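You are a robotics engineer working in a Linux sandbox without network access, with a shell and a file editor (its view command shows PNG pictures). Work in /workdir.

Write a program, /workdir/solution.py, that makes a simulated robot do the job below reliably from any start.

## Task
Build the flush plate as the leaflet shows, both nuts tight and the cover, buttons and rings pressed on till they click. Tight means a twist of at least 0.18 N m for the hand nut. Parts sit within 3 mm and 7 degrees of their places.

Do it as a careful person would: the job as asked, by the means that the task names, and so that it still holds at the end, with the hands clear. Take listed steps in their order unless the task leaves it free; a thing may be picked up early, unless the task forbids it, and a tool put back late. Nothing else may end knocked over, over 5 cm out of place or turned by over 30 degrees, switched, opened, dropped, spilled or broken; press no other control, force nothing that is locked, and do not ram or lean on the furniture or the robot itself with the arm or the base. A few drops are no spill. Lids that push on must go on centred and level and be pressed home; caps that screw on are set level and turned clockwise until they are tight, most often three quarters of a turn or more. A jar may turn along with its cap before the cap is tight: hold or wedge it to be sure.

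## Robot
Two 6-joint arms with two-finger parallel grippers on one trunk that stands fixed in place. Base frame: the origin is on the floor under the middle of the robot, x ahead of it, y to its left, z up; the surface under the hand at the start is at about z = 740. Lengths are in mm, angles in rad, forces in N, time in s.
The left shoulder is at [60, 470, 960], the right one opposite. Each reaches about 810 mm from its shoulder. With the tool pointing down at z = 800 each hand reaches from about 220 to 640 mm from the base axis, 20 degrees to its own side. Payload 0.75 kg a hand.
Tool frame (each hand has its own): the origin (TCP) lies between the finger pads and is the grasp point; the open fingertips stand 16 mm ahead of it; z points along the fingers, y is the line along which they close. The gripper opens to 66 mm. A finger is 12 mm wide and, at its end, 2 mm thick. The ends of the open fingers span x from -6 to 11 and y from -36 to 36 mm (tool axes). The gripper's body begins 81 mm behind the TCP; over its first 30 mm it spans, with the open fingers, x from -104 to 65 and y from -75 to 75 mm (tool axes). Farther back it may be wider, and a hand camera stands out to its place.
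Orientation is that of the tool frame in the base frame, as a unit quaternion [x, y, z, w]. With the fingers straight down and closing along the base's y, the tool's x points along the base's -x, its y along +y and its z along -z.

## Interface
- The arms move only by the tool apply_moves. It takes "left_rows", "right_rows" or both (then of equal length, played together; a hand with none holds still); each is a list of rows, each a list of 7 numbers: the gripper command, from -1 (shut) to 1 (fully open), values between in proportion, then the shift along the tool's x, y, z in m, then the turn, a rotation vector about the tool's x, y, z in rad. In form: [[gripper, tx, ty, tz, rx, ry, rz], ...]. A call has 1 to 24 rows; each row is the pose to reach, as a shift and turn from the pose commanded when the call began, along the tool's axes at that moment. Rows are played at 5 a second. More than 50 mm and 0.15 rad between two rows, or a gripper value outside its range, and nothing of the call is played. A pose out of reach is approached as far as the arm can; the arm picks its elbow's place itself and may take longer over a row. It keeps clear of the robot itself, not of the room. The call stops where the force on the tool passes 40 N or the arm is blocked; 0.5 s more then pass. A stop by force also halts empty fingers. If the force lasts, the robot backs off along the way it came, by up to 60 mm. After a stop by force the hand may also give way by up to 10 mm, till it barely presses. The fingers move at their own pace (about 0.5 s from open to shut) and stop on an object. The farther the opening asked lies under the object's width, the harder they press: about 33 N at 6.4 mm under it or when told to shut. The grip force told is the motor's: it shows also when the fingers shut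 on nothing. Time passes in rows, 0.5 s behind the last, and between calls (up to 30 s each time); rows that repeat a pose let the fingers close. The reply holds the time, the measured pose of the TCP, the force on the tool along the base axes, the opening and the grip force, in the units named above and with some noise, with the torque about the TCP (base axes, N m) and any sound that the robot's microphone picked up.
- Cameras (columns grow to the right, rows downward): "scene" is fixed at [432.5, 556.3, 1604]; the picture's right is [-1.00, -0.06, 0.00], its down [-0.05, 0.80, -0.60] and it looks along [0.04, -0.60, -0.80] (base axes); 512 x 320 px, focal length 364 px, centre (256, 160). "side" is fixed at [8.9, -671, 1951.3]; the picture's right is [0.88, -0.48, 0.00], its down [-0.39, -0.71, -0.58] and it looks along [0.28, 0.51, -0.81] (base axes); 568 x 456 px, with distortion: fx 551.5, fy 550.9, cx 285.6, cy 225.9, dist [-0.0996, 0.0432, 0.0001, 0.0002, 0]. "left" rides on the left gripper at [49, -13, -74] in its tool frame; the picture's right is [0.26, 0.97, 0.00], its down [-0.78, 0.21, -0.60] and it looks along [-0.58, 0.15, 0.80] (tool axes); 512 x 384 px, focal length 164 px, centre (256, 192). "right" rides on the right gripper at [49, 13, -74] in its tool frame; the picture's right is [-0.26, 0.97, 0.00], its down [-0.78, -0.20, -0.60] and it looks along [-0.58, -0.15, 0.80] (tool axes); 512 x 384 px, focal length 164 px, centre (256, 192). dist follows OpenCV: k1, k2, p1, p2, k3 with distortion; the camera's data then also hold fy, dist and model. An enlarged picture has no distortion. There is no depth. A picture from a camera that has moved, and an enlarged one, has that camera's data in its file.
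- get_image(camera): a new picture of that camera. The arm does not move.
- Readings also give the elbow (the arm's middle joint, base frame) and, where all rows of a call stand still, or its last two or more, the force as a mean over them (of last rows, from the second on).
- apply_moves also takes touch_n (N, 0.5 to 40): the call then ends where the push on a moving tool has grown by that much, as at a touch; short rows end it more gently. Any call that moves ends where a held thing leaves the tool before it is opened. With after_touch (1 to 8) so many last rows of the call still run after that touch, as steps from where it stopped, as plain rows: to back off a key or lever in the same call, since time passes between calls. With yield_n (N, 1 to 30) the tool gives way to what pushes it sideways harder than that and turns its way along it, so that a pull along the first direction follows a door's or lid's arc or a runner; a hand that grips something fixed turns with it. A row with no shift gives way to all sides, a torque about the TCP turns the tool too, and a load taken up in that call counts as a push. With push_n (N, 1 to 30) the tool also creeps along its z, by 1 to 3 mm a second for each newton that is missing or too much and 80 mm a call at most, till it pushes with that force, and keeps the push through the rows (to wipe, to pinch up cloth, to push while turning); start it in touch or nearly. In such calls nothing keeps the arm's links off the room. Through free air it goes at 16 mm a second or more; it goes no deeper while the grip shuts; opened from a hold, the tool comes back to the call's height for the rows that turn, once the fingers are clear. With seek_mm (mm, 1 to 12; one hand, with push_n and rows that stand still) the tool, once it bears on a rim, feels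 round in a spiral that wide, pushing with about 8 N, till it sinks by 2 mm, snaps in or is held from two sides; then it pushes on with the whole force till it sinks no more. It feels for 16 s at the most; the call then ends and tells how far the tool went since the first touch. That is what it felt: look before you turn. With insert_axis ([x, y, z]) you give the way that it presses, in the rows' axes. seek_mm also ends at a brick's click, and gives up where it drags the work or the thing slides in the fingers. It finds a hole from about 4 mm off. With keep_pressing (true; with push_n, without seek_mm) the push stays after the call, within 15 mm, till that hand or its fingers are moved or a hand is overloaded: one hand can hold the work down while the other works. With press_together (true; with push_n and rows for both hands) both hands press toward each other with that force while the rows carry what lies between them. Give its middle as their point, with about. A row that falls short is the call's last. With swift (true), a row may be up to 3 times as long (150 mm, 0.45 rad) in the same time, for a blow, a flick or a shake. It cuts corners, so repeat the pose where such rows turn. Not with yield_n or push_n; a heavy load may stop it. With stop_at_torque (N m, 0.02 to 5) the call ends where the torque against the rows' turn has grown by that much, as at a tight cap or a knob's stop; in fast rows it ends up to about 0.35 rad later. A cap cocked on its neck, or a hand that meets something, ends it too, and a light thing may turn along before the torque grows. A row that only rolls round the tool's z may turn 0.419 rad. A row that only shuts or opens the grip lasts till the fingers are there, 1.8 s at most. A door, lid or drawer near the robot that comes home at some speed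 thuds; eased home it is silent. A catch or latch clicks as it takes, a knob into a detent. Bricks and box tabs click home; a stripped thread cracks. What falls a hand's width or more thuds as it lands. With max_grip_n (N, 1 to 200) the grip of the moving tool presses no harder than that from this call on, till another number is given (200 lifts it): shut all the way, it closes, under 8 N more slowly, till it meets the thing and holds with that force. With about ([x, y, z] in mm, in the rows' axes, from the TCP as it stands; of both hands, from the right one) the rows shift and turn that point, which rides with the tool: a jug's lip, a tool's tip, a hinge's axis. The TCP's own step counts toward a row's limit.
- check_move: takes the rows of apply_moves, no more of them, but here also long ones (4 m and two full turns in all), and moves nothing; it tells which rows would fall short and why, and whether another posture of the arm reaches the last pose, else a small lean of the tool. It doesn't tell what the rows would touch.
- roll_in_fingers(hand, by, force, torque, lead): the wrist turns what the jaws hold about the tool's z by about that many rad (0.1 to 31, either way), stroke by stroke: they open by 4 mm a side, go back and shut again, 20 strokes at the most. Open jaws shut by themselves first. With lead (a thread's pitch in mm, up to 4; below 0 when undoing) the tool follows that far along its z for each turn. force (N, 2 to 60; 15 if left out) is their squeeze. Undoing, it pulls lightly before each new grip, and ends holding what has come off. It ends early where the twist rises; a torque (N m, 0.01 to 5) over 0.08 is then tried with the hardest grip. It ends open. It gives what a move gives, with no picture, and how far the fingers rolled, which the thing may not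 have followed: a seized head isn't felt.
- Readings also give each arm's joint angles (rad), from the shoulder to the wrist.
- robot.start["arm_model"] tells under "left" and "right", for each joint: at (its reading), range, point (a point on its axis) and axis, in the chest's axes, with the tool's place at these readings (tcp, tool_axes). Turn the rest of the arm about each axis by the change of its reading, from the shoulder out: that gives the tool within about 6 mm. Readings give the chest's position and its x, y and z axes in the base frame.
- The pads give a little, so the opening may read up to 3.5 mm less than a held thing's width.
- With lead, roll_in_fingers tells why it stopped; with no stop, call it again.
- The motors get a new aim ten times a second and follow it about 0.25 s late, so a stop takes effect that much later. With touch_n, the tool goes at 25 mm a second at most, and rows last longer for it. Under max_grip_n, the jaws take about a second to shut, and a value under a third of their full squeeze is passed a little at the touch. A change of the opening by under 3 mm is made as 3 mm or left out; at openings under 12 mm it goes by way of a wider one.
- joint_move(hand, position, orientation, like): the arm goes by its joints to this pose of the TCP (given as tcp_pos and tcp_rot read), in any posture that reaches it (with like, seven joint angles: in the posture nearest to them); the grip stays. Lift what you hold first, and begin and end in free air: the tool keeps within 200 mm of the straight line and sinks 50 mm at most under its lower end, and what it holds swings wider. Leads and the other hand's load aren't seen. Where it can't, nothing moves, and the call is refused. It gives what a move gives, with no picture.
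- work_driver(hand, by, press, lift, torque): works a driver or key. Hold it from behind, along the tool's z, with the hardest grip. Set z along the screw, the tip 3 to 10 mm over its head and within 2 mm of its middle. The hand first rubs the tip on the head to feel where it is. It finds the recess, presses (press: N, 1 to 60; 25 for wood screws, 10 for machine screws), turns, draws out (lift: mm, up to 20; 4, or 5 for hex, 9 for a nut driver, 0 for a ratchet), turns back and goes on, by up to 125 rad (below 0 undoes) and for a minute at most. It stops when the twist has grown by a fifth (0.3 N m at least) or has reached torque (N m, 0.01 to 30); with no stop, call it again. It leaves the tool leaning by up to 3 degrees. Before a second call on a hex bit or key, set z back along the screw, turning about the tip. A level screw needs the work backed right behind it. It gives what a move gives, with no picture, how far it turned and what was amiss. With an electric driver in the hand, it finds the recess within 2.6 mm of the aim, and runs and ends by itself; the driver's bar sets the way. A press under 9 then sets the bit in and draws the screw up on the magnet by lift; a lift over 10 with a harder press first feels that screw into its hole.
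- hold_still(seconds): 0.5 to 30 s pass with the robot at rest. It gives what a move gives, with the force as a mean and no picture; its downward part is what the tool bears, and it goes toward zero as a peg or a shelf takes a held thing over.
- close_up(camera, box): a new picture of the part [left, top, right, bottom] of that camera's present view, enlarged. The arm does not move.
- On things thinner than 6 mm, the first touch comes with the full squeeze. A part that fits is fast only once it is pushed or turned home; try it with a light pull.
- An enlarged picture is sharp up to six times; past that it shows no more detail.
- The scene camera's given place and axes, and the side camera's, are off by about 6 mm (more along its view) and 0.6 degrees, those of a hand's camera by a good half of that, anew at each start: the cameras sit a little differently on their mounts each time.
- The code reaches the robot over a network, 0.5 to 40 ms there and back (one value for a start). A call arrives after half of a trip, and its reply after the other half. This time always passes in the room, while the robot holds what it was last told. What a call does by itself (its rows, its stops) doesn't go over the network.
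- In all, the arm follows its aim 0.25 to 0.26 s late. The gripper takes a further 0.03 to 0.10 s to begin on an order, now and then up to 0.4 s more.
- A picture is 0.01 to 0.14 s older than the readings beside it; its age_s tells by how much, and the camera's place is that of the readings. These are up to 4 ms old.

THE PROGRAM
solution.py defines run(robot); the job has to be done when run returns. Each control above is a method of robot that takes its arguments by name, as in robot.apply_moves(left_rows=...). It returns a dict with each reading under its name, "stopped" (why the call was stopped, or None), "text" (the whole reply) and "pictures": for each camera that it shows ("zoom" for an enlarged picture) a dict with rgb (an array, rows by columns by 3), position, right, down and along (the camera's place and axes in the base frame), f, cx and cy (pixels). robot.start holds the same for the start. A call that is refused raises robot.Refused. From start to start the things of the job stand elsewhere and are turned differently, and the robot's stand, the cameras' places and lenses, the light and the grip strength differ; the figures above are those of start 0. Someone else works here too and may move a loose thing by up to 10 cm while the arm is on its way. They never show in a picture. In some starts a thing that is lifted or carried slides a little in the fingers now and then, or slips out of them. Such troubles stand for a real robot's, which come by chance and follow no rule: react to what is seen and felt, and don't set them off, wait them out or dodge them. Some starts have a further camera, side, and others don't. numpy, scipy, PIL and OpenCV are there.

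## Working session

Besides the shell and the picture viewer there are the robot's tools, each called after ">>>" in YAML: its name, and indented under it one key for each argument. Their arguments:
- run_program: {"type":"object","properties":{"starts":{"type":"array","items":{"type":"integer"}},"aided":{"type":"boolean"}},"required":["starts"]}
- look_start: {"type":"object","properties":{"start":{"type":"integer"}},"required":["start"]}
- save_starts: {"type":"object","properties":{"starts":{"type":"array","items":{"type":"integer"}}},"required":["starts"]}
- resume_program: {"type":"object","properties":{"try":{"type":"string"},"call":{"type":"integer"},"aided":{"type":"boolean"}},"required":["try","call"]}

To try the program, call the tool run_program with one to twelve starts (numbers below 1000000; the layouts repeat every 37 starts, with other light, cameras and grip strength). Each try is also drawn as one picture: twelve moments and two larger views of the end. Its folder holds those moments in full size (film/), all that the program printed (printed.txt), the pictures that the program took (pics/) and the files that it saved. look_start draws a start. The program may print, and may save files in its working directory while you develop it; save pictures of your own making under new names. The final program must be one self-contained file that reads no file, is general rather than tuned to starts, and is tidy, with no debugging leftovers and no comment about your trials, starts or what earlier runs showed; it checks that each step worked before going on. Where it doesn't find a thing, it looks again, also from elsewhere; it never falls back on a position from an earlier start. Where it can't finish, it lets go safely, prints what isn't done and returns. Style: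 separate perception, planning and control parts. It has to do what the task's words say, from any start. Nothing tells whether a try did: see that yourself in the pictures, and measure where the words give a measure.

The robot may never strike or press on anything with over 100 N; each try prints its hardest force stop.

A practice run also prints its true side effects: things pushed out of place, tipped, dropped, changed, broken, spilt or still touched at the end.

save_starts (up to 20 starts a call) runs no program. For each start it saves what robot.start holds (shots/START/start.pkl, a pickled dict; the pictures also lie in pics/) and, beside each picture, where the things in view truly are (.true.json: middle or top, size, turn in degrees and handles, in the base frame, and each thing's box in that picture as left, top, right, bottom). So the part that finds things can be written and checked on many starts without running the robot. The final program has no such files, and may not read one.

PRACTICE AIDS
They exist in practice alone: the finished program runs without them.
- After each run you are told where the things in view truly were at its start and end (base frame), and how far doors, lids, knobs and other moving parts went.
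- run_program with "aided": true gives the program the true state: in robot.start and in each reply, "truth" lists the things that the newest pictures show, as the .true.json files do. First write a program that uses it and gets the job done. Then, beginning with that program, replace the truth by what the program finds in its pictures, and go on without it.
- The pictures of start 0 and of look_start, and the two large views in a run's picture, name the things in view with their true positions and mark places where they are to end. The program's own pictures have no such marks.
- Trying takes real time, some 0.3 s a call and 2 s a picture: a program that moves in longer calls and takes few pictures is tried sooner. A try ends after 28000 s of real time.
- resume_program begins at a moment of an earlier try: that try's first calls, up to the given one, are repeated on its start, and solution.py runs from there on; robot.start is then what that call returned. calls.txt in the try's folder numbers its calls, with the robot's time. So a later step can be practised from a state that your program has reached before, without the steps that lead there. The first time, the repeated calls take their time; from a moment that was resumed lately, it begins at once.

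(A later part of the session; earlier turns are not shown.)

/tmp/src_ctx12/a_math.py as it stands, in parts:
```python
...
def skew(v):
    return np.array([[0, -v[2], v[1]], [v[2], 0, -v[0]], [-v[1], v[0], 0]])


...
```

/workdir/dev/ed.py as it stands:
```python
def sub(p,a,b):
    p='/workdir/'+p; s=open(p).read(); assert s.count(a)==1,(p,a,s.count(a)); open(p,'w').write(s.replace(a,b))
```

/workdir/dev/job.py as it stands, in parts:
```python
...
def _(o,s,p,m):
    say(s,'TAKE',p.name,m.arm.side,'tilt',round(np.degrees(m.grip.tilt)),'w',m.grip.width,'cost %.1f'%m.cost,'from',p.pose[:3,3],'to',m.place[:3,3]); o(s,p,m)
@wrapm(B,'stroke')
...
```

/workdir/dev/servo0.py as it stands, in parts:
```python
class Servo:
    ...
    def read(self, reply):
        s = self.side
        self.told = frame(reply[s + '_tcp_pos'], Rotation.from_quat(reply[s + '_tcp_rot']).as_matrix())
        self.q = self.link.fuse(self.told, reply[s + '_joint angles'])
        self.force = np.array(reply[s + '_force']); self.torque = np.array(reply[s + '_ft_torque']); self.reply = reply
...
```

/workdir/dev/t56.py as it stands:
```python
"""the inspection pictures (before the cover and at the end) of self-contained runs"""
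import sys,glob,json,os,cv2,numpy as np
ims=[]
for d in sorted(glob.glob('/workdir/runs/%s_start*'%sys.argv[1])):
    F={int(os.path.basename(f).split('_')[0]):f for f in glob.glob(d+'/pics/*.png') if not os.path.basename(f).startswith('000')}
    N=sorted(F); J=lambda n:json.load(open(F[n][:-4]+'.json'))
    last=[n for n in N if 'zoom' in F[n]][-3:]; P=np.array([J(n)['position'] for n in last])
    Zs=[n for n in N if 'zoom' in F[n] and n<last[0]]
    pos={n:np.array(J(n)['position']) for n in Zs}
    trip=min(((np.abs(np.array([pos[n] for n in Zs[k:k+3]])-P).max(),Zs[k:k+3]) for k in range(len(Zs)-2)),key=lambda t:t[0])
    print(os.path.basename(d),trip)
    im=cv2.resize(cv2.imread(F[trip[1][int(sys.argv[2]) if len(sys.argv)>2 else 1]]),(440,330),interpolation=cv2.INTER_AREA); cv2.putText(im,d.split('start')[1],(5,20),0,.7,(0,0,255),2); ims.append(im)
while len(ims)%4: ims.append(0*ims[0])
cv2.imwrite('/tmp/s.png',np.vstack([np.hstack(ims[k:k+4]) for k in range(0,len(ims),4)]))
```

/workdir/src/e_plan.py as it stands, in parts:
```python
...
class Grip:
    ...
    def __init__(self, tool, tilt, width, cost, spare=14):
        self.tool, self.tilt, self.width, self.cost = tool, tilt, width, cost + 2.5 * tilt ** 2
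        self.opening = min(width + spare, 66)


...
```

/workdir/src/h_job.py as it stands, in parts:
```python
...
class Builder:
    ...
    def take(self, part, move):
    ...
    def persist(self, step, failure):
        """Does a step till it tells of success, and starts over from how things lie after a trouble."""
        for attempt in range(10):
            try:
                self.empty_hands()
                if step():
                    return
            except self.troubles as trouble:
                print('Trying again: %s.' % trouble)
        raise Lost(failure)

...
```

>>> run_program:
  starts: [185000,185001,185004,185006,185009,185010,185012,185013]

```text
start 185000: the program ran to its end; ended at 1109 s after 857 calls; force stops 0; side effects: none; picture: runs/060_start185000/film.png
truly, at the start (base frame, mm): cross brace middle [607.0, 205.0, 764.0], turned -90.0 degrees; red push rod middle [332.0, 282.0, 766.0], turned 106.0 degrees; return spring middle [508.0, 207.0, 756.0], turned 100.0 degrees; blue push rod middle [313.0, 41.0, 766.0], turned 135.0 degrees; return spring middle [397.0, 259.0, 756.0], turned -23.0 degrees; hand nut middle [460.0, 227.0, 757.0], turned 3.0 degrees; large flush button middle [347.0, -109.0, 761.0], turned 161.0 degrees; hand nut middle [335.0, 102.0, 757.0], turned -98.0 degrees; small flush button middle [329.0, -274.0, 761.0], turned 102.0 degrees; cover plate middle [496.0, -269.0, 767.0], turned -90.0 degrees; large trim ring middle [517.0, 130.0, 754.0], turned -90.0 degrees; small trim ring middle [363.0, -188.0, 754.0], turned 165.0 degrees; back plate middle [472.0, -35.0, 769.0], turned -90.0 degrees; flush plate leaflet middle [633.0, -105.0, 897.0], turned -90.0 degrees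; flush plate board middle [502.0, -45.0, 749.0], turned -90.0 degrees; guest soap middle [385.0, -430.0, 751.0], turned -90.0 degrees
truly, at the end (base frame, mm): cross brace middle [473.0, -35.0, 762.0], turned -90.0 degrees; red push rod middle [473.0, 7.0, 774.0], turned 81.0 degrees; return spring middle [473.0, 7.0, 774.0], turned 86.0 degrees; blue push rod middle [473.0, -77.0, 774.0], turned 119.0 degrees; return spring middle [473.0, -78.0, 774.0], turned 40.0 degrees; hand nut middle [431.0, -35.0, 775.0], turned -55.0 degrees; large flush button middle [473.0, 7.0, 793.0], turned 161.0 degrees; hand nut middle [515.0, -35.0, 775.0], turned -135.0 degrees; small flush button middle [473.0, -77.0, 793.0], turned 118.0 degrees; cover plate middle [473.0, -35.0, 777.0], turned -90.0 degrees; large trim ring middle [473.0, 7.0, 796.0], turned -105.0 degrees; small trim ring middle [473.0, -77.0, 796.0], turned 163.0 degrees; guest soap middle [385.0, -430.0, 751.0], turned -90.0 degrees; lip balm tin middle [468.0, -430.0, 750.0], turned -90.0 degrees; green guest tray left front ear middle [372.0, -558.0, 741.0], turned to -0.0 degrees (shut 90.0, open 0.0); green guest tray left inner wall middle [448.0, -512.0, 741.0], turned to -0.0 degrees (shut 90.0, open 0.0)
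truly, parts that move: green guest tray left inner wall turns from 90 (shut) to 0 (open) degrees: -0 at the start, -0 to -0 on the way, -0 at the end; green guest tray left front ear turns from 90 (shut) to 0 (open) degrees: -0 at the start, -0 to -0 on the way, -0 at the end
Trying again: the small trim ring slipped out of the fingers.
The flush plate is built.

start 185001: the program ran to its end; ended at 1169 s after 918 calls; force stops 0; side effects: none; picture: runs/060_start185001/film.png
truly, at the start (base frame, mm): cross brace middle [607.0, 305.0, 764.0], turned -90.0 degrees; red push rod middle [397.0, 347.0, 766.0], turned -174.0 degrees; return spring middle [402.0, 204.0, 756.0], turned -54.0 degrees; blue push rod middle [328.0, 66.0, 766.0], turned 12.0 degrees; return spring middle [316.0, 132.0, 756.0], turned -144.0 degrees; hand nut middle [322.0, 313.0, 757.0], turned 12.0 degrees; large flush button middle [328.0, -33.0, 761.0], turned -28.0 degrees; hand nut middle [321.0, 227.0, 757.0], turned -119.0 degrees; small flush button middle [374.0, 114.0, 761.0], turned -88.0 degrees; cover plate middle [496.0, -169.0, 767.0], turned -90.0 degrees; large trim ring middle [448.0, 331.0, 754.0], turned 88.0 degrees; small trim ring middle [344.0, -174.0, 754.0], turned 57.0 degrees; back plate middle [472.0, 65.0, 769.0], turned -90.0 degrees; flush plate board middle [502.0, 55.0, 749.0], turned -90.0 degrees; flush plate leaflet middle [634.0, -5.0, 897.0], turned -90.0 degrees; guest soap middle [385.0, -330.0, 751.0], turned -90.0 degrees
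truly, at the end (base frame, mm): cross brace middle [472.0, 66.0, 762.0], turned -90.0 degrees; red push rod middle [472.0, 107.0, 774.0], turned 160.0 degrees; return spring middle [471.0, 107.0, 774.0], turned -53.0 degrees; blue push rod middle [472.0, 23.0, 774.0], turned 39.0 degrees; return spring middle [471.0, 24.0, 774.0], turned -119.0 degrees; hand nut middle [429.0, 65.0, 775.0], turned -29.0 degrees; large flush button middle [472.0, 107.0, 793.0], turned -10.0 degrees; hand nut middle [513.0, 65.0, 775.0], turned -154.0 degrees; small flush button middle [472.0, 23.0, 793.0], turned -102.0 degrees; cover plate middle [471.0, 65.0, 777.0], turned -90.0 degrees; large trim ring middle [472.0, 107.0, 796.0], turned 89.0 degrees; small trim ring middle [471.0, 23.0, 796.0], turned 27.0 degrees; guest soap middle [385.0, -330.0, 751.0], turned -90.0 degrees; green guest tray left front ear middle [372.0, -458.0, 741.0], turned to -0.0 degrees (shut 90.0, open 0.0); green guest tray left inner wall middle [448.0, -412.0, 741.0], turned to -0.0 degrees (shut 90.0, open 0.0); green guest tray left wall top middle [448.0, -435.0, 741.0], turned to -0.0 degrees (shut 90.0, open 0.0)
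truly, parts that move: green guest tray left inner wall turns from 90 (shut) to 0 (open) degrees: -0 at the start, -0 to -0 on the way, -0 at the end; green guest tray left front ear turns from 90 (shut) to 0 (open) degrees: -0 at the start, -0 to -0 on the way, -0 at the end; green guest tray left wall top turns from 90 (shut) to 0 (open) degrees: -0 at the start, -0 to -0 on the way, -0 at the end
Trying again: the cover plate is not where it was expected.
Trying again: the fingers got no proper hold of the large flush button.
Trying again: the large flush button is not where it was expected.
The flush plate is built.

start 185004: the program ran to its end; ended at 1192 s after 966 calls; force stops 0; side effects: none; picture: runs/060_start185004/film.png
truly, at the start (base frame, mm): cross brace middle [657.0, 305.0, 764.0], turned -90.0 degrees; red push rod middle [373.0, -18.0, 766.0], turned 80.0 degrees; return spring middle [365.0, 255.0, 756.0], turned -89.0 degrees; blue push rod middle [370.0, 131.0, 766.0], turned -127.0 degrees; return spring middle [488.0, 251.0, 756.0], turned 142.0 degrees; hand nut middle [410.0, 155.0, 757.0], turned 141.0 degrees; large flush button middle [408.0, 60.0, 761.0], turned 150.0 degrees; hand nut middle [368.0, 304.0, 757.0], turned -179.0 degrees; small flush button middle [421.0, -17.0, 761.0], turned -96.0 degrees; cover plate middle [546.0, -169.0, 767.0], turned -90.0 degrees; large trim ring middle [550.0, 258.0, 754.0], turned -70.0 degrees; small trim ring middle [383.0, -231.0, 754.0], turned -138.0 degrees; back plate middle [522.0, 65.0, 769.0], turned -90.0 degrees; guest soap middle [435.0, -330.0, 751.0], turned -90.0 degrees; flush plate board middle [552.0, 55.0, 749.0], turned -90.0 degrees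; flush plate leaflet middle [684.0, -5.0, 897.0], turned -90.0 degrees
truly, at the end (base frame, mm): cross brace middle [522.0, 67.0, 762.0], turned -90.0 degrees; red push rod middle [522.0, 108.0, 774.0], turned 108.0 degrees; return spring middle [521.0, 109.0, 774.0], turned -157.0 degrees; blue push rod middle [522.0, 24.0, 774.0], turned -142.0 degrees; return spring middle [522.0, 24.0, 774.0], turned 139.0 degrees; hand nut middle [564.0, 66.0, 775.0], turned 130.0 degrees; large flush button middle [522.0, 108.0, 793.0], turned 150.0 degrees; hand nut middle [480.0, 66.0, 775.0], turned 132.0 degrees; small flush button middle [522.0, 24.0, 793.0], turned -97.0 degrees; cover plate middle [522.0, 66.0, 777.0], turned -90.0 degrees; large trim ring middle [522.0, 108.0, 796.0], turned -85.0 degrees; small trim ring middle [522.0, 24.0, 796.0], turned -48.0 degrees; guest soap middle [435.0, -330.0, 751.0], turned -90.0 degrees; green guest tray left front ear middle [422.0, -458.0, 741.0], turned to -0.0 degrees (shut 90.0, open 0.0); green guest tray left inner wall middle [498.0, -412.0, 741.0], turned to -0.0 degrees (shut 90.0, open 0.0); green guest tray left wall top middle [498.0, -435.0, 741.0], turned to -0.0 degrees (shut 90.0, open 0.0)
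truly, parts that move: green guest tray left inner wall turns from 90 (shut) to 0 (open) degrees: -0 at the start, -0 to -0 on the way, -0 at the end; green guest tray left front ear turns from 90 (shut) to 0 (open) degrees: -0 at the start, -0 to -0 on the way, -0 at the end; green guest tray left wall top turns from 90 (shut) to 0 (open) degrees: -0 at the start, -0 to -0 on the way, -0 at the end; green guest tray front wall turns from 90 (shut) to 0 (open) degrees: -0 at the start, -0 to -0 on the way, -0 at the end
Trying again: the spring on the red rod is not where it was expected.
Trying again: no hand can take the spring on the blue rod as it seems to lie.
The flush plate is built.

start 185006: the program ran to its end; ended at 1089 s after 828 calls; force stops 0; side effects: none; picture: runs/060_start185006/film.png
truly, at the start (base frame, mm): cross brace middle [607.0, 255.0, 764.0], turned -90.0 degrees; red push rod middle [313.0, 49.0, 766.0], turned 58.0 degrees; return spring middle [385.0, 78.0, 756.0], turned -31.0 degrees; blue push rod middle [352.0, 35.0, 766.0], turned -9.0 degrees; return spring middle [366.0, 282.0, 756.0], turned -24.0 degrees; hand nut middle [517.0, 270.0, 757.0], turned -91.0 degrees; large flush button middle [344.0, -87.0, 761.0], turned -8.0 degrees; hand nut middle [476.0, 256.0, 757.0], turned 4.0 degrees; small flush button middle [320.0, -193.0, 761.0], turned -84.0 degrees; cover plate middle [496.0, -219.0, 767.0], turned -90.0 degrees; large trim ring middle [332.0, 143.0, 754.0], turned 99.0 degrees; small trim ring middle [326.0, -306.0, 754.0], turned 118.0 degrees; back plate middle [472.0, 15.0, 769.0], turned -90.0 degrees; flush plate board middle [502.0, 5.0, 749.0], turned -90.0 degrees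; flush plate leaflet middle [634.0, -55.0, 897.0], turned -90.0 degrees; guest soap middle [385.0, -380.0, 751.0], turned -90.0 degrees
truly, at the end (base frame, mm): cross brace middle [472.0, 15.0, 762.0], turned -90.0 degrees; red push rod middle [472.0, 57.0, 774.0], turned 81.0 degrees; return spring middle [472.0, 57.0, 774.0], turned -62.0 degrees; blue push rod middle [472.0, -28.0, 774.0], turned -25.0 degrees; return spring middle [471.0, -28.0, 774.0], turned 28.0 degrees; hand nut middle [514.0, 14.0, 775.0], turned -153.0 degrees; large flush button middle [472.0, 57.0, 793.0], turned 8.0 degrees; hand nut middle [430.0, 14.0, 775.0], turned -42.0 degrees; small flush button middle [472.0, -28.0, 793.0], turned -83.0 degrees; cover plate middle [472.0, 14.0, 777.0], turned -90.0 degrees; large trim ring middle [472.0, 56.0, 796.0], turned 99.0 degrees; small trim ring middle [472.0, -28.0, 796.0], turned 105.0 degrees; guest soap middle [385.0, -380.0, 751.0], turned -90.0 degrees; green guest tray left front ear middle [372.0, -508.0, 741.0], turned to -0.0 degrees (shut 90.0, open 0.0); lip balm tin middle [468.0, -380.0, 750.0], turned -90.0 degrees; green guest tray left inner wall middle [448.0, -462.0, 741.0], turned to -0.0 degrees (shut 90.0, open 0.0)
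truly, parts that move: green guest tray left inner wall turns from 90 (shut) to 0 (open) degrees: -0 at the start, -0 to -0 on the way, -0 at the end; green guest tray left front ear turns from 90 (shut) to 0 (open) degrees: -0 at the start, -0 to -0 on the way, -0 at the end
The flush plate is built.

start 185009: the program ran to its end; ended at 1043 s after 750 calls; force stops 0; side effects: none; picture: runs/060_start185009/film.png
truly, at the start (base frame, mm): cross brace middle [607.0, 205.0, 764.0], turned -90.0 degrees; red push rod middle [381.0, 153.0, 766.0], turned 36.0 degrees; return spring middle [545.0, 96.0, 756.0], turned 123.0 degrees; blue push rod middle [474.0, 181.0, 766.0], turned -139.0 degrees; return spring middle [324.0, 144.0, 756.0], turned 75.0 degrees; hand nut middle [514.0, 203.0, 757.0], turned -32.0 degrees; large flush button middle [344.0, -185.0, 761.0], turned 170.0 degrees; hand nut middle [348.0, -94.0, 757.0], turned -153.0 degrees; small flush button middle [372.0, -258.0, 761.0], turned -90.0 degrees; cover plate middle [496.0, -269.0, 767.0], turned -90.0 degrees; large trim ring middle [337.0, 4.0, 754.0], turned 60.0 degrees; small trim ring middle [334.0, -331.0, 754.0], turned -111.0 degrees; back plate middle [472.0, -35.0, 769.0], turned -90.0 degrees; flush plate board middle [502.0, -45.0, 749.0], turned -90.0 degrees; flush plate leaflet middle [634.0, -105.0, 897.0], turned -90.0 degrees; guest soap middle [385.0, -430.0, 751.0], turned -90.0 degrees
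truly, at the end (base frame, mm): cross brace middle [472.0, -36.0, 762.0], turned -90.0 degrees; return spring middle [471.0, -77.0, 774.0], turned 108.0 degrees; blue push rod middle [471.0, -78.0, 774.0], turned 180.0 degrees; hand nut middle [429.0, -35.0, 775.0], turned -107.0 degrees; large flush button middle [471.0, 6.0, 793.0], turned -161.0 degrees; hand nut middle [513.0, -35.0, 775.0], turned 161.0 degrees; small flush button middle [471.0, -78.0, 793.0], turned -76.0 degrees; cover plate middle [471.0, -35.0, 777.0], turned -90.0 degrees; large trim ring middle [471.0, 7.0, 796.0], turned 75.0 degrees; small trim ring middle [471.0, -77.0, 796.0], turned -95.0 degrees; guest soap middle [385.0, -430.0, 751.0], turned -90.0 degrees; lip balm tin middle [468.0, -430.0, 750.0], turned -90.0 degrees; green guest tray left front ear middle [372.0, -558.0, 741.0], turned to -0.0 degrees (shut 90.0, open 0.0); green guest tray left inner wall middle [448.0, -512.0, 741.0], turned to -0.0 degrees (shut 90.0, open 0.0); green guest tray left wall top middle [448.0, -535.0, 741.0], turned to -0.0 degrees (shut 90.0, open 0.0); green guest tray left outer wall middle [448.0, -558.0, 741.0], turned to 0.0 degrees (shut 90.0, open 0.0)
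truly, parts that move: green guest tray left inner wall turns from 90 (shut) to 0 (open) degrees: -0 at the start, -0 to -0 on the way, -0 at the end; green guest tray left front ear turns from 90 (shut) to 0 (open) degrees: -0 at the start, -0 to -0 on the way, -0 at the end; green guest tray left wall top turns from 90 (shut) to 0 (open) degrees: -0 at the start, -0 to -0 on the way, -0 at the end; green guest tray left outer wall turns from 90 (shut) to 0 (open) degrees: 0 at the start, 0 to 0 on the way, 0 at the end
The flush plate is built.

start 185010: the program ran to its end; ended at 989 s after 741 calls; force stops 0; side effects: none; picture: runs/060_start185010/film.png
truly, at the start (base frame, mm): cross brace middle [607.0, 255.0, 764.0], turned -90.0 degrees; red push rod middle [384.0, 130.0, 766.0], turned 140.0 degrees; return spring middle [444.0, 142.0, 756.0], turned -75.0 degrees; blue push rod middle [356.0, 211.0, 766.0], turned -173.0 degrees; return spring middle [521.0, 315.0, 756.0], turned -78.0 degrees; hand nut middle [337.0, 166.0, 757.0], turned 95.0 degrees; large flush button middle [344.0, -113.0, 761.0], turned -22.0 degrees; hand nut middle [322.0, 91.0, 757.0], turned -36.0 degrees; small flush button middle [337.0, -187.0, 761.0], turned -50.0 degrees; cover plate middle [496.0, -219.0, 767.0], turned -90.0 degrees; large trim ring middle [517.0, 180.0, 754.0], turned -90.0 degrees; small trim ring middle [348.0, -11.0, 754.0], turned -115.0 degrees; back plate middle [472.0, 15.0, 769.0], turned -90.0 degrees; flush plate board middle [502.0, 5.0, 749.0], turned -90.0 degrees; flush plate leaflet middle [634.0, -55.0, 897.0], turned -90.0 degrees; guest soap middle [385.0, -380.0, 751.0], turned -90.0 degrees
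truly, at the end (base frame, mm): cross brace middle [472.0, 16.0, 762.0], turned -90.0 degrees; red push rod middle [471.0, 58.0, 774.0], turned 142.0 degrees; return spring middle [471.0, -27.0, 774.0], turned -78.0 degrees; blue push rod middle [471.0, -26.0, 774.0], turned 172.0 degrees; return spring middle [471.0, 58.0, 774.0], turned -111.0 degrees; hand nut middle [429.0, 16.0, 775.0], turned 45.0 degrees; large flush button middle [471.0, 58.0, 793.0], turned -8.0 degrees; hand nut middle [513.0, 16.0, 775.0], turned -83.0 degrees; small flush button middle [471.0, -26.0, 793.0], turned -51.0 degrees; cover plate middle [471.0, 16.0, 777.0], turned -90.0 degrees; large trim ring middle [471.0, 58.0, 796.0], turned -75.0 degrees; small trim ring middle [471.0, -26.0, 796.0], turned -130.0 degrees; guest soap middle [385.0, -380.0, 751.0], turned -90.0 degrees; green guest tray left front ear middle [372.0, -508.0, 741.0], turned to -0.0 degrees (shut 90.0, open 0.0); lip balm tin middle [468.0, -380.0, 750.0], turned -90.0 degrees; green guest tray left inner wall middle [448.0, -462.0, 741.0], turned to -0.0 degrees (shut 90.0, open 0.0)
truly, parts that move: green guest tray left inner wall turns from 90 (shut) to 0 (open) degrees: -0 at the start, -0 to -0 on the way, -0 at the end; green guest tray left front ear turns from 90 (shut) to 0 (open) degrees: -0 at the start, -0 to -0 on the way, -0 at the end
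The flush plate is built.

start 185012: the program ran to its end; ended at 1072 s after 789 calls; force stops 0; side effects: none; picture: runs/060_start185012/film.png
truly, at the start (base frame, mm): cross brace middle [657.0, 355.0, 764.0], turned -90.0 degrees; red push rod middle [375.0, 374.0, 766.0], turned 55.0 degrees; return spring middle [428.0, 229.0, 756.0], turned 99.0 degrees; blue push rod middle [421.0, 145.0, 766.0], turned -177.0 degrees; return spring middle [374.0, 138.0, 756.0], turned -131.0 degrees; hand nut middle [519.0, 415.0, 757.0], turned 12.0 degrees; large flush button middle [381.0, -142.0, 761.0], turned -115.0 degrees; hand nut middle [563.0, 353.0, 757.0], turned 117.0 degrees; small flush button middle [368.0, 220.0, 761.0], turned -63.0 degrees; cover plate middle [546.0, -119.0, 767.0], turned -90.0 degrees; large trim ring middle [444.0, 299.0, 754.0], turned 177.0 degrees; small trim ring middle [410.0, -212.0, 754.0], turned -80.0 degrees; back plate middle [522.0, 115.0, 769.0], turned -90.0 degrees; flush plate board middle [552.0, 105.0, 749.0], turned -90.0 degrees; guest soap middle [435.0, -280.0, 751.0], turned -90.0 degrees; flush plate leaflet middle [684.0, 45.0, 897.0], turned -90.0 degrees
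truly, at the end (base frame, mm): cross brace middle [520.0, 117.0, 762.0], turned -90.0 degrees; red push rod middle [520.0, 159.0, 774.0], turned 42.0 degrees; return spring middle [521.0, 74.0, 774.0], turned 83.0 degrees; blue push rod middle [520.0, 75.0, 774.0], turned -170.0 degrees; return spring middle [520.0, 159.0, 774.0], turned -107.0 degrees; large flush button middle [520.0, 159.0, 793.0], turned -86.0 degrees; small flush button middle [520.0, 75.0, 793.0], turned -63.0 degrees; cover plate middle [520.0, 117.0, 777.0], turned -90.0 degrees; large trim ring middle [520.0, 159.0, 796.0], turned 148.0 degrees; small trim ring middle [520.0, 75.0, 796.0], turned 21.0 degrees; green guest tray left front ear middle [422.0, -408.0, 741.0], turned to -0.0 degrees (shut 90.0, open 0.0); guest soap middle [435.0, -280.0, 751.0], turned -90.0 degrees; green guest tray front wall middle [421.0, -535.0, 741.0], turned to -0.0 degrees (shut 90.0, open 0.0); green guest tray left wall top middle [498.0, -385.0, 741.0], turned to -0.0 degrees (shut 90.0, open 0.0); green guest tray left inner wall middle [498.0, -362.0, 741.0], turned to -0.0 degrees (shut 90.0, open 0.0); green guest tray left outer wall middle [498.0, -408.0, 741.0], turned to 0.0 degrees (shut 90.0, open 0.0)
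truly, parts that move: green guest tray left inner wall turns from 90 (shut) to 0 (open) degrees: -0 at the start, -0 to -0 on the way, -0 at the end; green guest tray left front ear turns from 90 (shut) to 0 (open) degrees: -0 at the start, -0 to -0 on the way, -0 at the end; green guest tray front wall turns from 90 (shut) to 0 (open) degrees: -0 at the start, -0 to -0 on the way, -0 at the end; green guest tray left wall top turns from 90 (shut) to 0 (open) degrees: -0 at the start, -0 to -0 on the way, -0 at the end; green guest tray left outer wall turns from 90 (shut) to 0 (open) degrees: 0 at the start, 0 to 0 on the way, 0 at the end
The flush plate is built.

start 185013: the program ran to its end; ended at 995 s after 761 calls; force stops 0; side effects: none; picture: runs/060_start185013/film.png
truly, at the start (base frame, mm): cross brace middle [657.0, 305.0, 764.0], turned -90.0 degrees; red push rod middle [437.0, 227.0, 766.0], turned 139.0 degrees; return spring middle [421.0, 292.0, 756.0], turned 123.0 degrees; blue push rod middle [377.0, 224.0, 766.0], turned -29.0 degrees; return spring middle [424.0, 374.0, 756.0], turned -41.0 degrees; hand nut middle [534.0, 377.0, 757.0], turned 40.0 degrees; large flush button middle [391.0, -36.0, 761.0], turned -72.0 degrees; hand nut middle [420.0, 152.0, 757.0], turned -135.0 degrees; small flush button middle [401.0, 80.0, 761.0], turned -161.0 degrees; cover plate middle [546.0, -169.0, 767.0], turned -90.0 degrees; large trim ring middle [567.0, 230.0, 754.0], turned -90.0 degrees; small trim ring middle [402.0, -216.0, 754.0], turned -139.0 degrees; back plate middle [522.0, 65.0, 769.0], turned -90.0 degrees; flush plate board middle [552.0, 55.0, 749.0], turned -90.0 degrees; guest soap middle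 [435.0, -330.0, 751.0], turned -90.0 degrees; flush plate leaflet middle [684.0, -5.0, 897.0], turned -90.0 degrees
truly, at the end (base frame, mm): cross brace middle [522.0, 67.0, 762.0], turned -90.0 degrees; return spring middle [520.0, 25.0, 774.0], turned -101.0 degrees; hand nut middle [563.0, 67.0, 775.0], turned -26.0 degrees; large flush button middle [521.0, 109.0, 793.0], turned -56.0 degrees; small flush button middle [521.0, 25.0, 793.0], turned -162.0 degrees; cover plate middle [521.0, 67.0, 777.0], turned -90.0 degrees; large trim ring middle [521.0, 109.0, 796.0], turned -90.0 degrees; small trim ring middle [521.0, 25.0, 796.0], turned -48.0 degrees; guest soap middle [435.0, -330.0, 751.0], turned -90.0 degrees; green guest tray left front ear middle [422.0, -458.0, 741.0], turned to -0.0 degrees (shut 90.0, open 0.0); green guest tray left inner wall middle [498.0, -412.0, 741.0], turned to -0.0 degrees (shut 90.0, open 0.0); green guest tray left wall top middle [498.0, -435.0, 741.0], turned to -0.0 degrees (shut 90.0, open 0.0); green guest tray left outer wall middle [498.0, -458.0, 741.0], turned to 0.0 degrees (shut 90.0, open 0.0); lip balm tin middle [518.0, -330.0, 750.0], turned -90.0 degrees; green guest tray front wall middle [421.0, -585.0, 741.0], turned to -0.0 degrees (shut 90.0, open 0.0); green guest tray middle [498.0, -585.0, 741.0], turned -90.0 degrees
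truly, parts that move: green guest tray left inner wall turns from 90 (shut) to 0 (open) degrees: -0 at the start, -0 to -0 on the way, -0 at the end; green guest tray left front ear turns from 90 (shut) to 0 (open) degrees: -0 at the start, -0 to -0 on the way, -0 at the end; green guest tray left wall top turns from 90 (shut) to 0 (open) degrees: -0 at the start, -0 to -0 on the way, -0 at the end; green guest tray left outer wall turns from 90 (shut) to 0 (open) degrees: 0 at the start, 0 to 0 on the way, 0 at the end; green guest tray front wall turns from 90 (shut) to 0 (open) degrees: -0 at the start, -0 to -0 on the way, -0 at the end
The flush plate is built.
```

```bash
cd /workdir/dev; python t56.py 060 1
```

```text
060_start185000 (np.float64(1.8000000000000043), [573, 576, 579])
060_start185001 (np.float64(2.3000000000000114), [551, 554, 558])
060_start185004 (np.float64(2.199999999999932), [738, 741, 744])
060_start185006 (np.float64(1.8000000000000114), [575, 578, 581])
060_start185009 (np.float64(3.400000000000034), [533, 536, 539])
060_start185010 (np.float64(4.599999999999909), [524, 527, 530])
060_start185012 (np.float64(1.9000000000000057), [510, 513, 516])
060_start185013 (np.float64(1.5), [538, 541, 544])
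```

View /tmp/s.png

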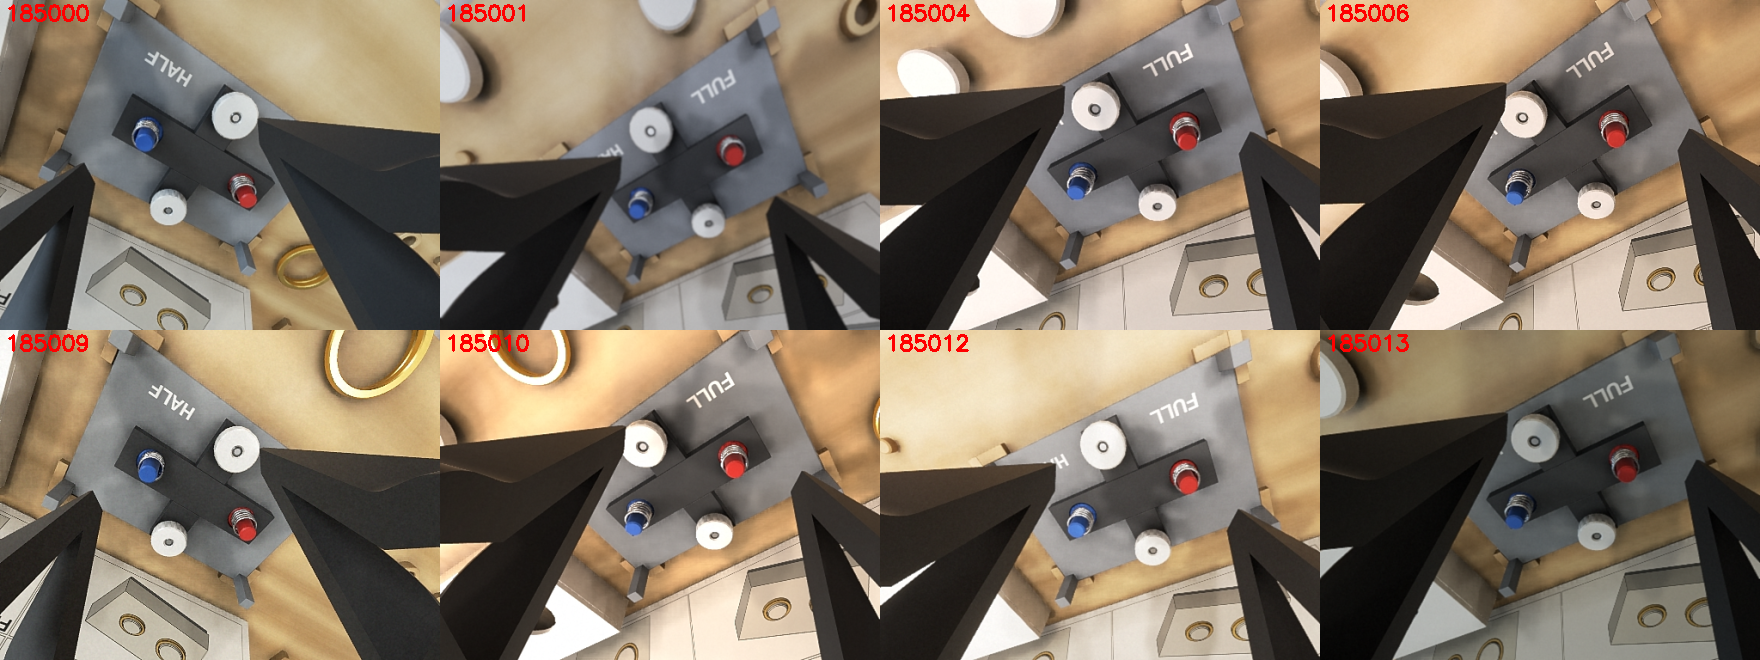

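```bash
cd /workdir; cmp solution.py /tmp/solution_057.py && echo same; sed -n 1,40p solution.py; grep -n -i -E "open\(|pickle|imwrite|imread|truth|aided|debug|todo|trial[s ]|start [0-9]|earlier|print\(|import " solution.py; python - <<'E'
import ast,re
src=open('/workdir/solution.py').read(); t=ast.parse(src)
names=[n.name for n in ast.walk(t) if isinstance(n,(ast.FunctionDef,ast.ClassDef))]+[x.id for n in t.body if isinstance(n,ast.Assign) for tg in n.targets for x in ast.walk(tg) if isinstance(x,ast.Name)]+[a.asname or a.name for n in t.body if isinstance(n,(ast.Import,ast.ImportFrom)) for a in n.names]
print('used once:',[n for n in set(names) if len(re.findall(r'\b%s\b'%re.escape(n),src))<2])
print('longest',max(map(len,src.split('\n'))))
E
grep -n "^# [A-Z].*" solution.py | head -30
```

```text
same
"""Builds the flush plate with two arms, guided by the hand cameras.

The file has five parts: geometry, models of the things and of the robot, perception, planning
and control. Lengths are in mm, angles in rad. Poses are 4 x 4 matrices. The "work frame" has its
origin under the middle of the back plate, on top of the board, with x toward the wall and z up.
"""
from contextlib import suppress
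from functools import partial

import cv2
import numpy as np
from scipy.ndimage import distance_transform_edt, gaussian_filter1d
from scipy.spatial import ConvexHull, cKDTree
from scipy.spatial.transform import Rotation

# ======================================================================================
# Geometry
# ======================================================================================

X, Y, Z = np.eye(3)
norm = np.linalg.norm


def unit(v):
    v = np.asarray(v, float)
    return v / np.maximum(norm(v, axis=-1, keepdims=True), 1e-12)


def wrap(angle):
    return (angle + np.pi) % (2 * np.pi) - np.pi


def turn(vector):
    """Rotation matrix of a rotation vector."""
    return cv2.Rodrigues(np.asarray(vector, float))[0]


def turn_of(rotation):
    return Rotation.from_matrix(rotation).as_rotvec()

7:from contextlib import suppress
8:from functools import partial
10:import cv2
11:import numpy as np
12:from scipy.ndimage import distance_transform_edt, gaussian_filter1d
13:from scipy.spatial import ConvexHull, cKDTree
14:from scipy.spatial.transform import Rotation
1001:            trial = Match(pictures, marks, doubt, camera[:3, 3], self.hand(arm), others, attempt)
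1067:            trial = Match(near, [Body(kind.shape, pose)], cov, middle, bodies)
1068:            match = trial if match is None or trial.share > match.share + 0.08 else match
2059:                print('Trying again: %s.' % trouble)
2117:            print('The flush plate is built.')
2119:            print('Not done: %s. Still to fit: %s.'
2125:                print('While clearing up: %s.' % trouble)
used once: ['skew']
longest 120
17:# Geometry
112:# Models of the things and of the robot
251:# The back plate and what goes on it. Heights count from the board.
394:# Boxes round the gripper's body, its camera, its bracket and the wrist, and how finely to sample each.
419:# Colours as logarithms relative to the board's wood: brightness, red over green and blue over green,
615:# Perception
1133:# Planning
1415:# Control
1625:# What each arm's camera looks at to survey the work place: x, y, its distance and the tool's lean.
```

```bash
cd /workdir; python - <<'E'
import ast,collections
src=open('/workdir/solution.py').read(); t=ast.parse(src)
st=collections.Counter(); ld=collections.Counter()
for n in ast.walk(t):
    if isinstance(n,ast.Attribute): (st if isinstance(n.ctx,ast.Store) else ld)[n.attr]+=1
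print('attrs never read',[a for a in st if not ld[a]])
loads={n.id for n in ast.walk(t) if isinstance(n,ast.Name) and isinstance(n.ctx,ast.Load)}
print('defs never used',[n.name for n in ast.walk(t) if isinstance(n,(ast.FunctionDef,ast.ClassDef)) and n.name not in loads and not ld[n.name] and not n.name.startswith('__')])
print('globals never used',[x.id for n in t.body if isinstance(n,ast.Assign) for tg in n.targets for x in ast.walk(tg) if isinstance(x,ast.Name) and x.id not in loads])
for f in ast.walk(t):
    if isinstance(f,ast.FunctionDef):
        L={n.id for n in ast.walk(f) if isinstance(n,ast.Name) and isinstance(n.ctx,ast.Load)}
        S={n.id for n in ast.walk(f) if isinstance(n,ast.Name) and isinstance(n.ctx,ast.Store)}|{a.arg for a in f.args.args}
        u=[x for x in S-L if x not in('_','self')]
        if u: print(f.name,f.lineno,u)
E
grep -n "def skew" -B2 -A5 src/*.py; sed -n 545,620p solution.py
```

```text
attrs never read ['tilt']
defs never used ['skew', 'run']
globals never used []
plan_righting 1309 ['target']
persist 2051 ['attempt']
src/a_math.py-94-
src/a_math.py-95-
src/a_math.py:96:def skew(v):
src/a_math.py-97-    return np.array([[0, -v[2], v[1]], [v[2], 0, -v[0]], [-v[1], v[0], 0]])
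src/a_math.py-98-
src/a_math.py-99-
src/a_math.py-100-def spread(shift, angle):
src/a_math.py-101-    """Covariance of a step with these standard deviations."""
    The joints are: waist, shoulder, elbow, forearm roll, wrist pitch and hand roll. All are zero
    with the arm stretched out level along x; the pitches count downward."""

    TOOL = np.array([[0.0, 0, 1], [0, 1, 0], [-1, 0, 0]])

    def __init__(self, model, chest):
        self.used = [k for k, (low, high) in enumerate(model['range']) if high > low]
        points, tcp = np.array(model['point']) + chest, np.array(model['tcp']) + chest
        self.shoulder = points[1]
        self.upper = norm(points[3] - points[1])
        self.fore = norm(points[5] - points[3])
        self.hand = norm(tcp - points[5])
        q = self.inverse(frame(tcp, np.transpose(model['tool_axes'])))
        self.sign = np.sign((self.chain(q)[2] * np.array(model['axis'])[self.used]).sum(1))
        self.zero = q - self.sign * np.array(model['at'])[self.used]
        self.low, self.high = np.sort(self.sign * np.array(model['range'])[self.used].T + self.zero, axis=0)
        self.low[2] = 0.12  # the elbow stays bent upward

    def chain(self, q):
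        """The tool's pose, and a point on and the direction of each joint's axis."""
        rotation, point, points, axes = np.eye(3), self.shoulder, [], []
        for angle, axis, length in zip(q, (Z, Y, Y, X, Y, X), (0, self.upper, self.fore, 0, self.hand, 0)):
            points.append(point)
            axes.append(rotation @ axis)
            rotation = rotation @ turn(axis * angle)
            point = point + rotation[:, 0] * length
        return frame(point, rotation @ self.TOOL), np.array(points), np.array(axes)

    def forward(self, q):
        return self.chain(q)[0]

    def jacobian(self, q, point=None):
        """Step of the tool, about a point that rides with it, per turn of each joint."""
        pose, points, axes = self.chain(q)
        point = pose[:3, 3] if point is None else point
        return np.vstack([np.cross(axes, point - points).T, axes.T])

    def stretch(self, pose):
        """Distance from the shoulder to the wrist."""
        return norm(pose[..., :3, 3] - pose[..., :3, 2] * self.hand - self.shoulder, axis=-1)

    def overhang(self, q):
        """Level distance from the shoulder to the wrist."""
        return self.upper * np.cos(q[1]) + self.fore * np.cos(q[1] + q[2])

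    def inverse(self, pose):
        x, y, z = pose[:3, 3] - pose[:3, 2] * self.hand - self.shoulder
        cosine = (x * x + y * y + z * z - self.upper ** 2 - self.fore ** 2) / (2 * self.upper * self.fore)
        waist, elbow = np.arctan2(y, x), np.arccos(np.clip(cosine, -1, 0.999))
        shoulder = -np.arctan2(z, np.hypot(x, y)) - np.arctan2(self.fore * np.sin(elbow),
                                                               self.upper + self.fore * np.cos(elbow))
        r = (turn(Z * waist) @ turn(Y * (shoulder + elbow))).T @ pose[:3, :3] @ self.TOOL.T
        return np.array([waist, shoulder, elbow, np.arctan2(r[1, 0], -r[2, 0]),
                         np.arccos(np.clip(r[0, 0], -1, 1)), np.arctan2(r[0, 1], r[0, 2])])

    def fuse(self, pose, angles):
        """Joint angles that agree best with a reading of the tool's pose and of the joints."""
        q = self.sign * np.array(angles)[self.used] + self.zero
        weight = np.r_[[1 / 0.06] * 3, [1 / 0.0006] * 3]
        rows = np.vstack([self.jacobian(q) * weight[:, None], np.eye(6) / 0.0008])
        misfit = np.r_[step_between(self.forward(q), pose) * weight, np.zeros(6)]
        return q + np.linalg.lstsq(rows, misfit, rcond=None)[0]


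def pointing(heading, tilt):
    """Tool orientation: the fingers close level and lean toward the heading by the tilt."""
    return turn(Z * heading) @ turn(-Y * tilt) @ np.diag([-1.0, 1, -1])


# ======================================================================================
# Perception
# ======================================================================================

class Picture:
    """A picture with its pinhole camera. `told` is the camera's pose as the robot gives it,
    `screens` are bodies that hide things in this picture alone, and `wood` is the board's colour."""
```

```bash
cd /workdir/dev; python - <<'E'
from ed import sub
sub('src/a_math.py','''def skew(v):
    return np.array([[0, -v[2], v[1]], [v[2], 0, -v[0]], [-v[1], v[0], 0]])


''','')
sub('src/e_plan.py','self.tool, self.tilt, self.width, self.cost = tool, tilt, width, cost + 2.5 * tilt ** 2','self.tool, self.width, self.cost = tool, width, cost + 2.5 * tilt ** 2')
sub('src/h_job.py','for attempt in range(10):','for _ in range(10):')
sub('dev/job.py',"round(np.degrees(m.grip.tilt))","round(np.degrees(np.arccos(-m.take[2,2])))")
E
cd ..; python dev/build.py final; diff /tmp/solution_057.py solution.py; cp solution.py /tmp/solution_061.py
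```

```text
96,99d95
< def skew(v):
<     return np.array([[0, -v[2], v[1]], [v[2], 0, -v[0]], [-v[1], v[0], 0]])
< 
< 
1153c1149
<         self.tool, self.tilt, self.width, self.cost = tool, tilt, width, cost + 2.5 * tilt ** 2
---
>         self.tool, self.width, self.cost = tool, width, cost + 2.5 * tilt ** 2
2053c2049
<         for attempt in range(10):
---
>         for _ in range(10):
```

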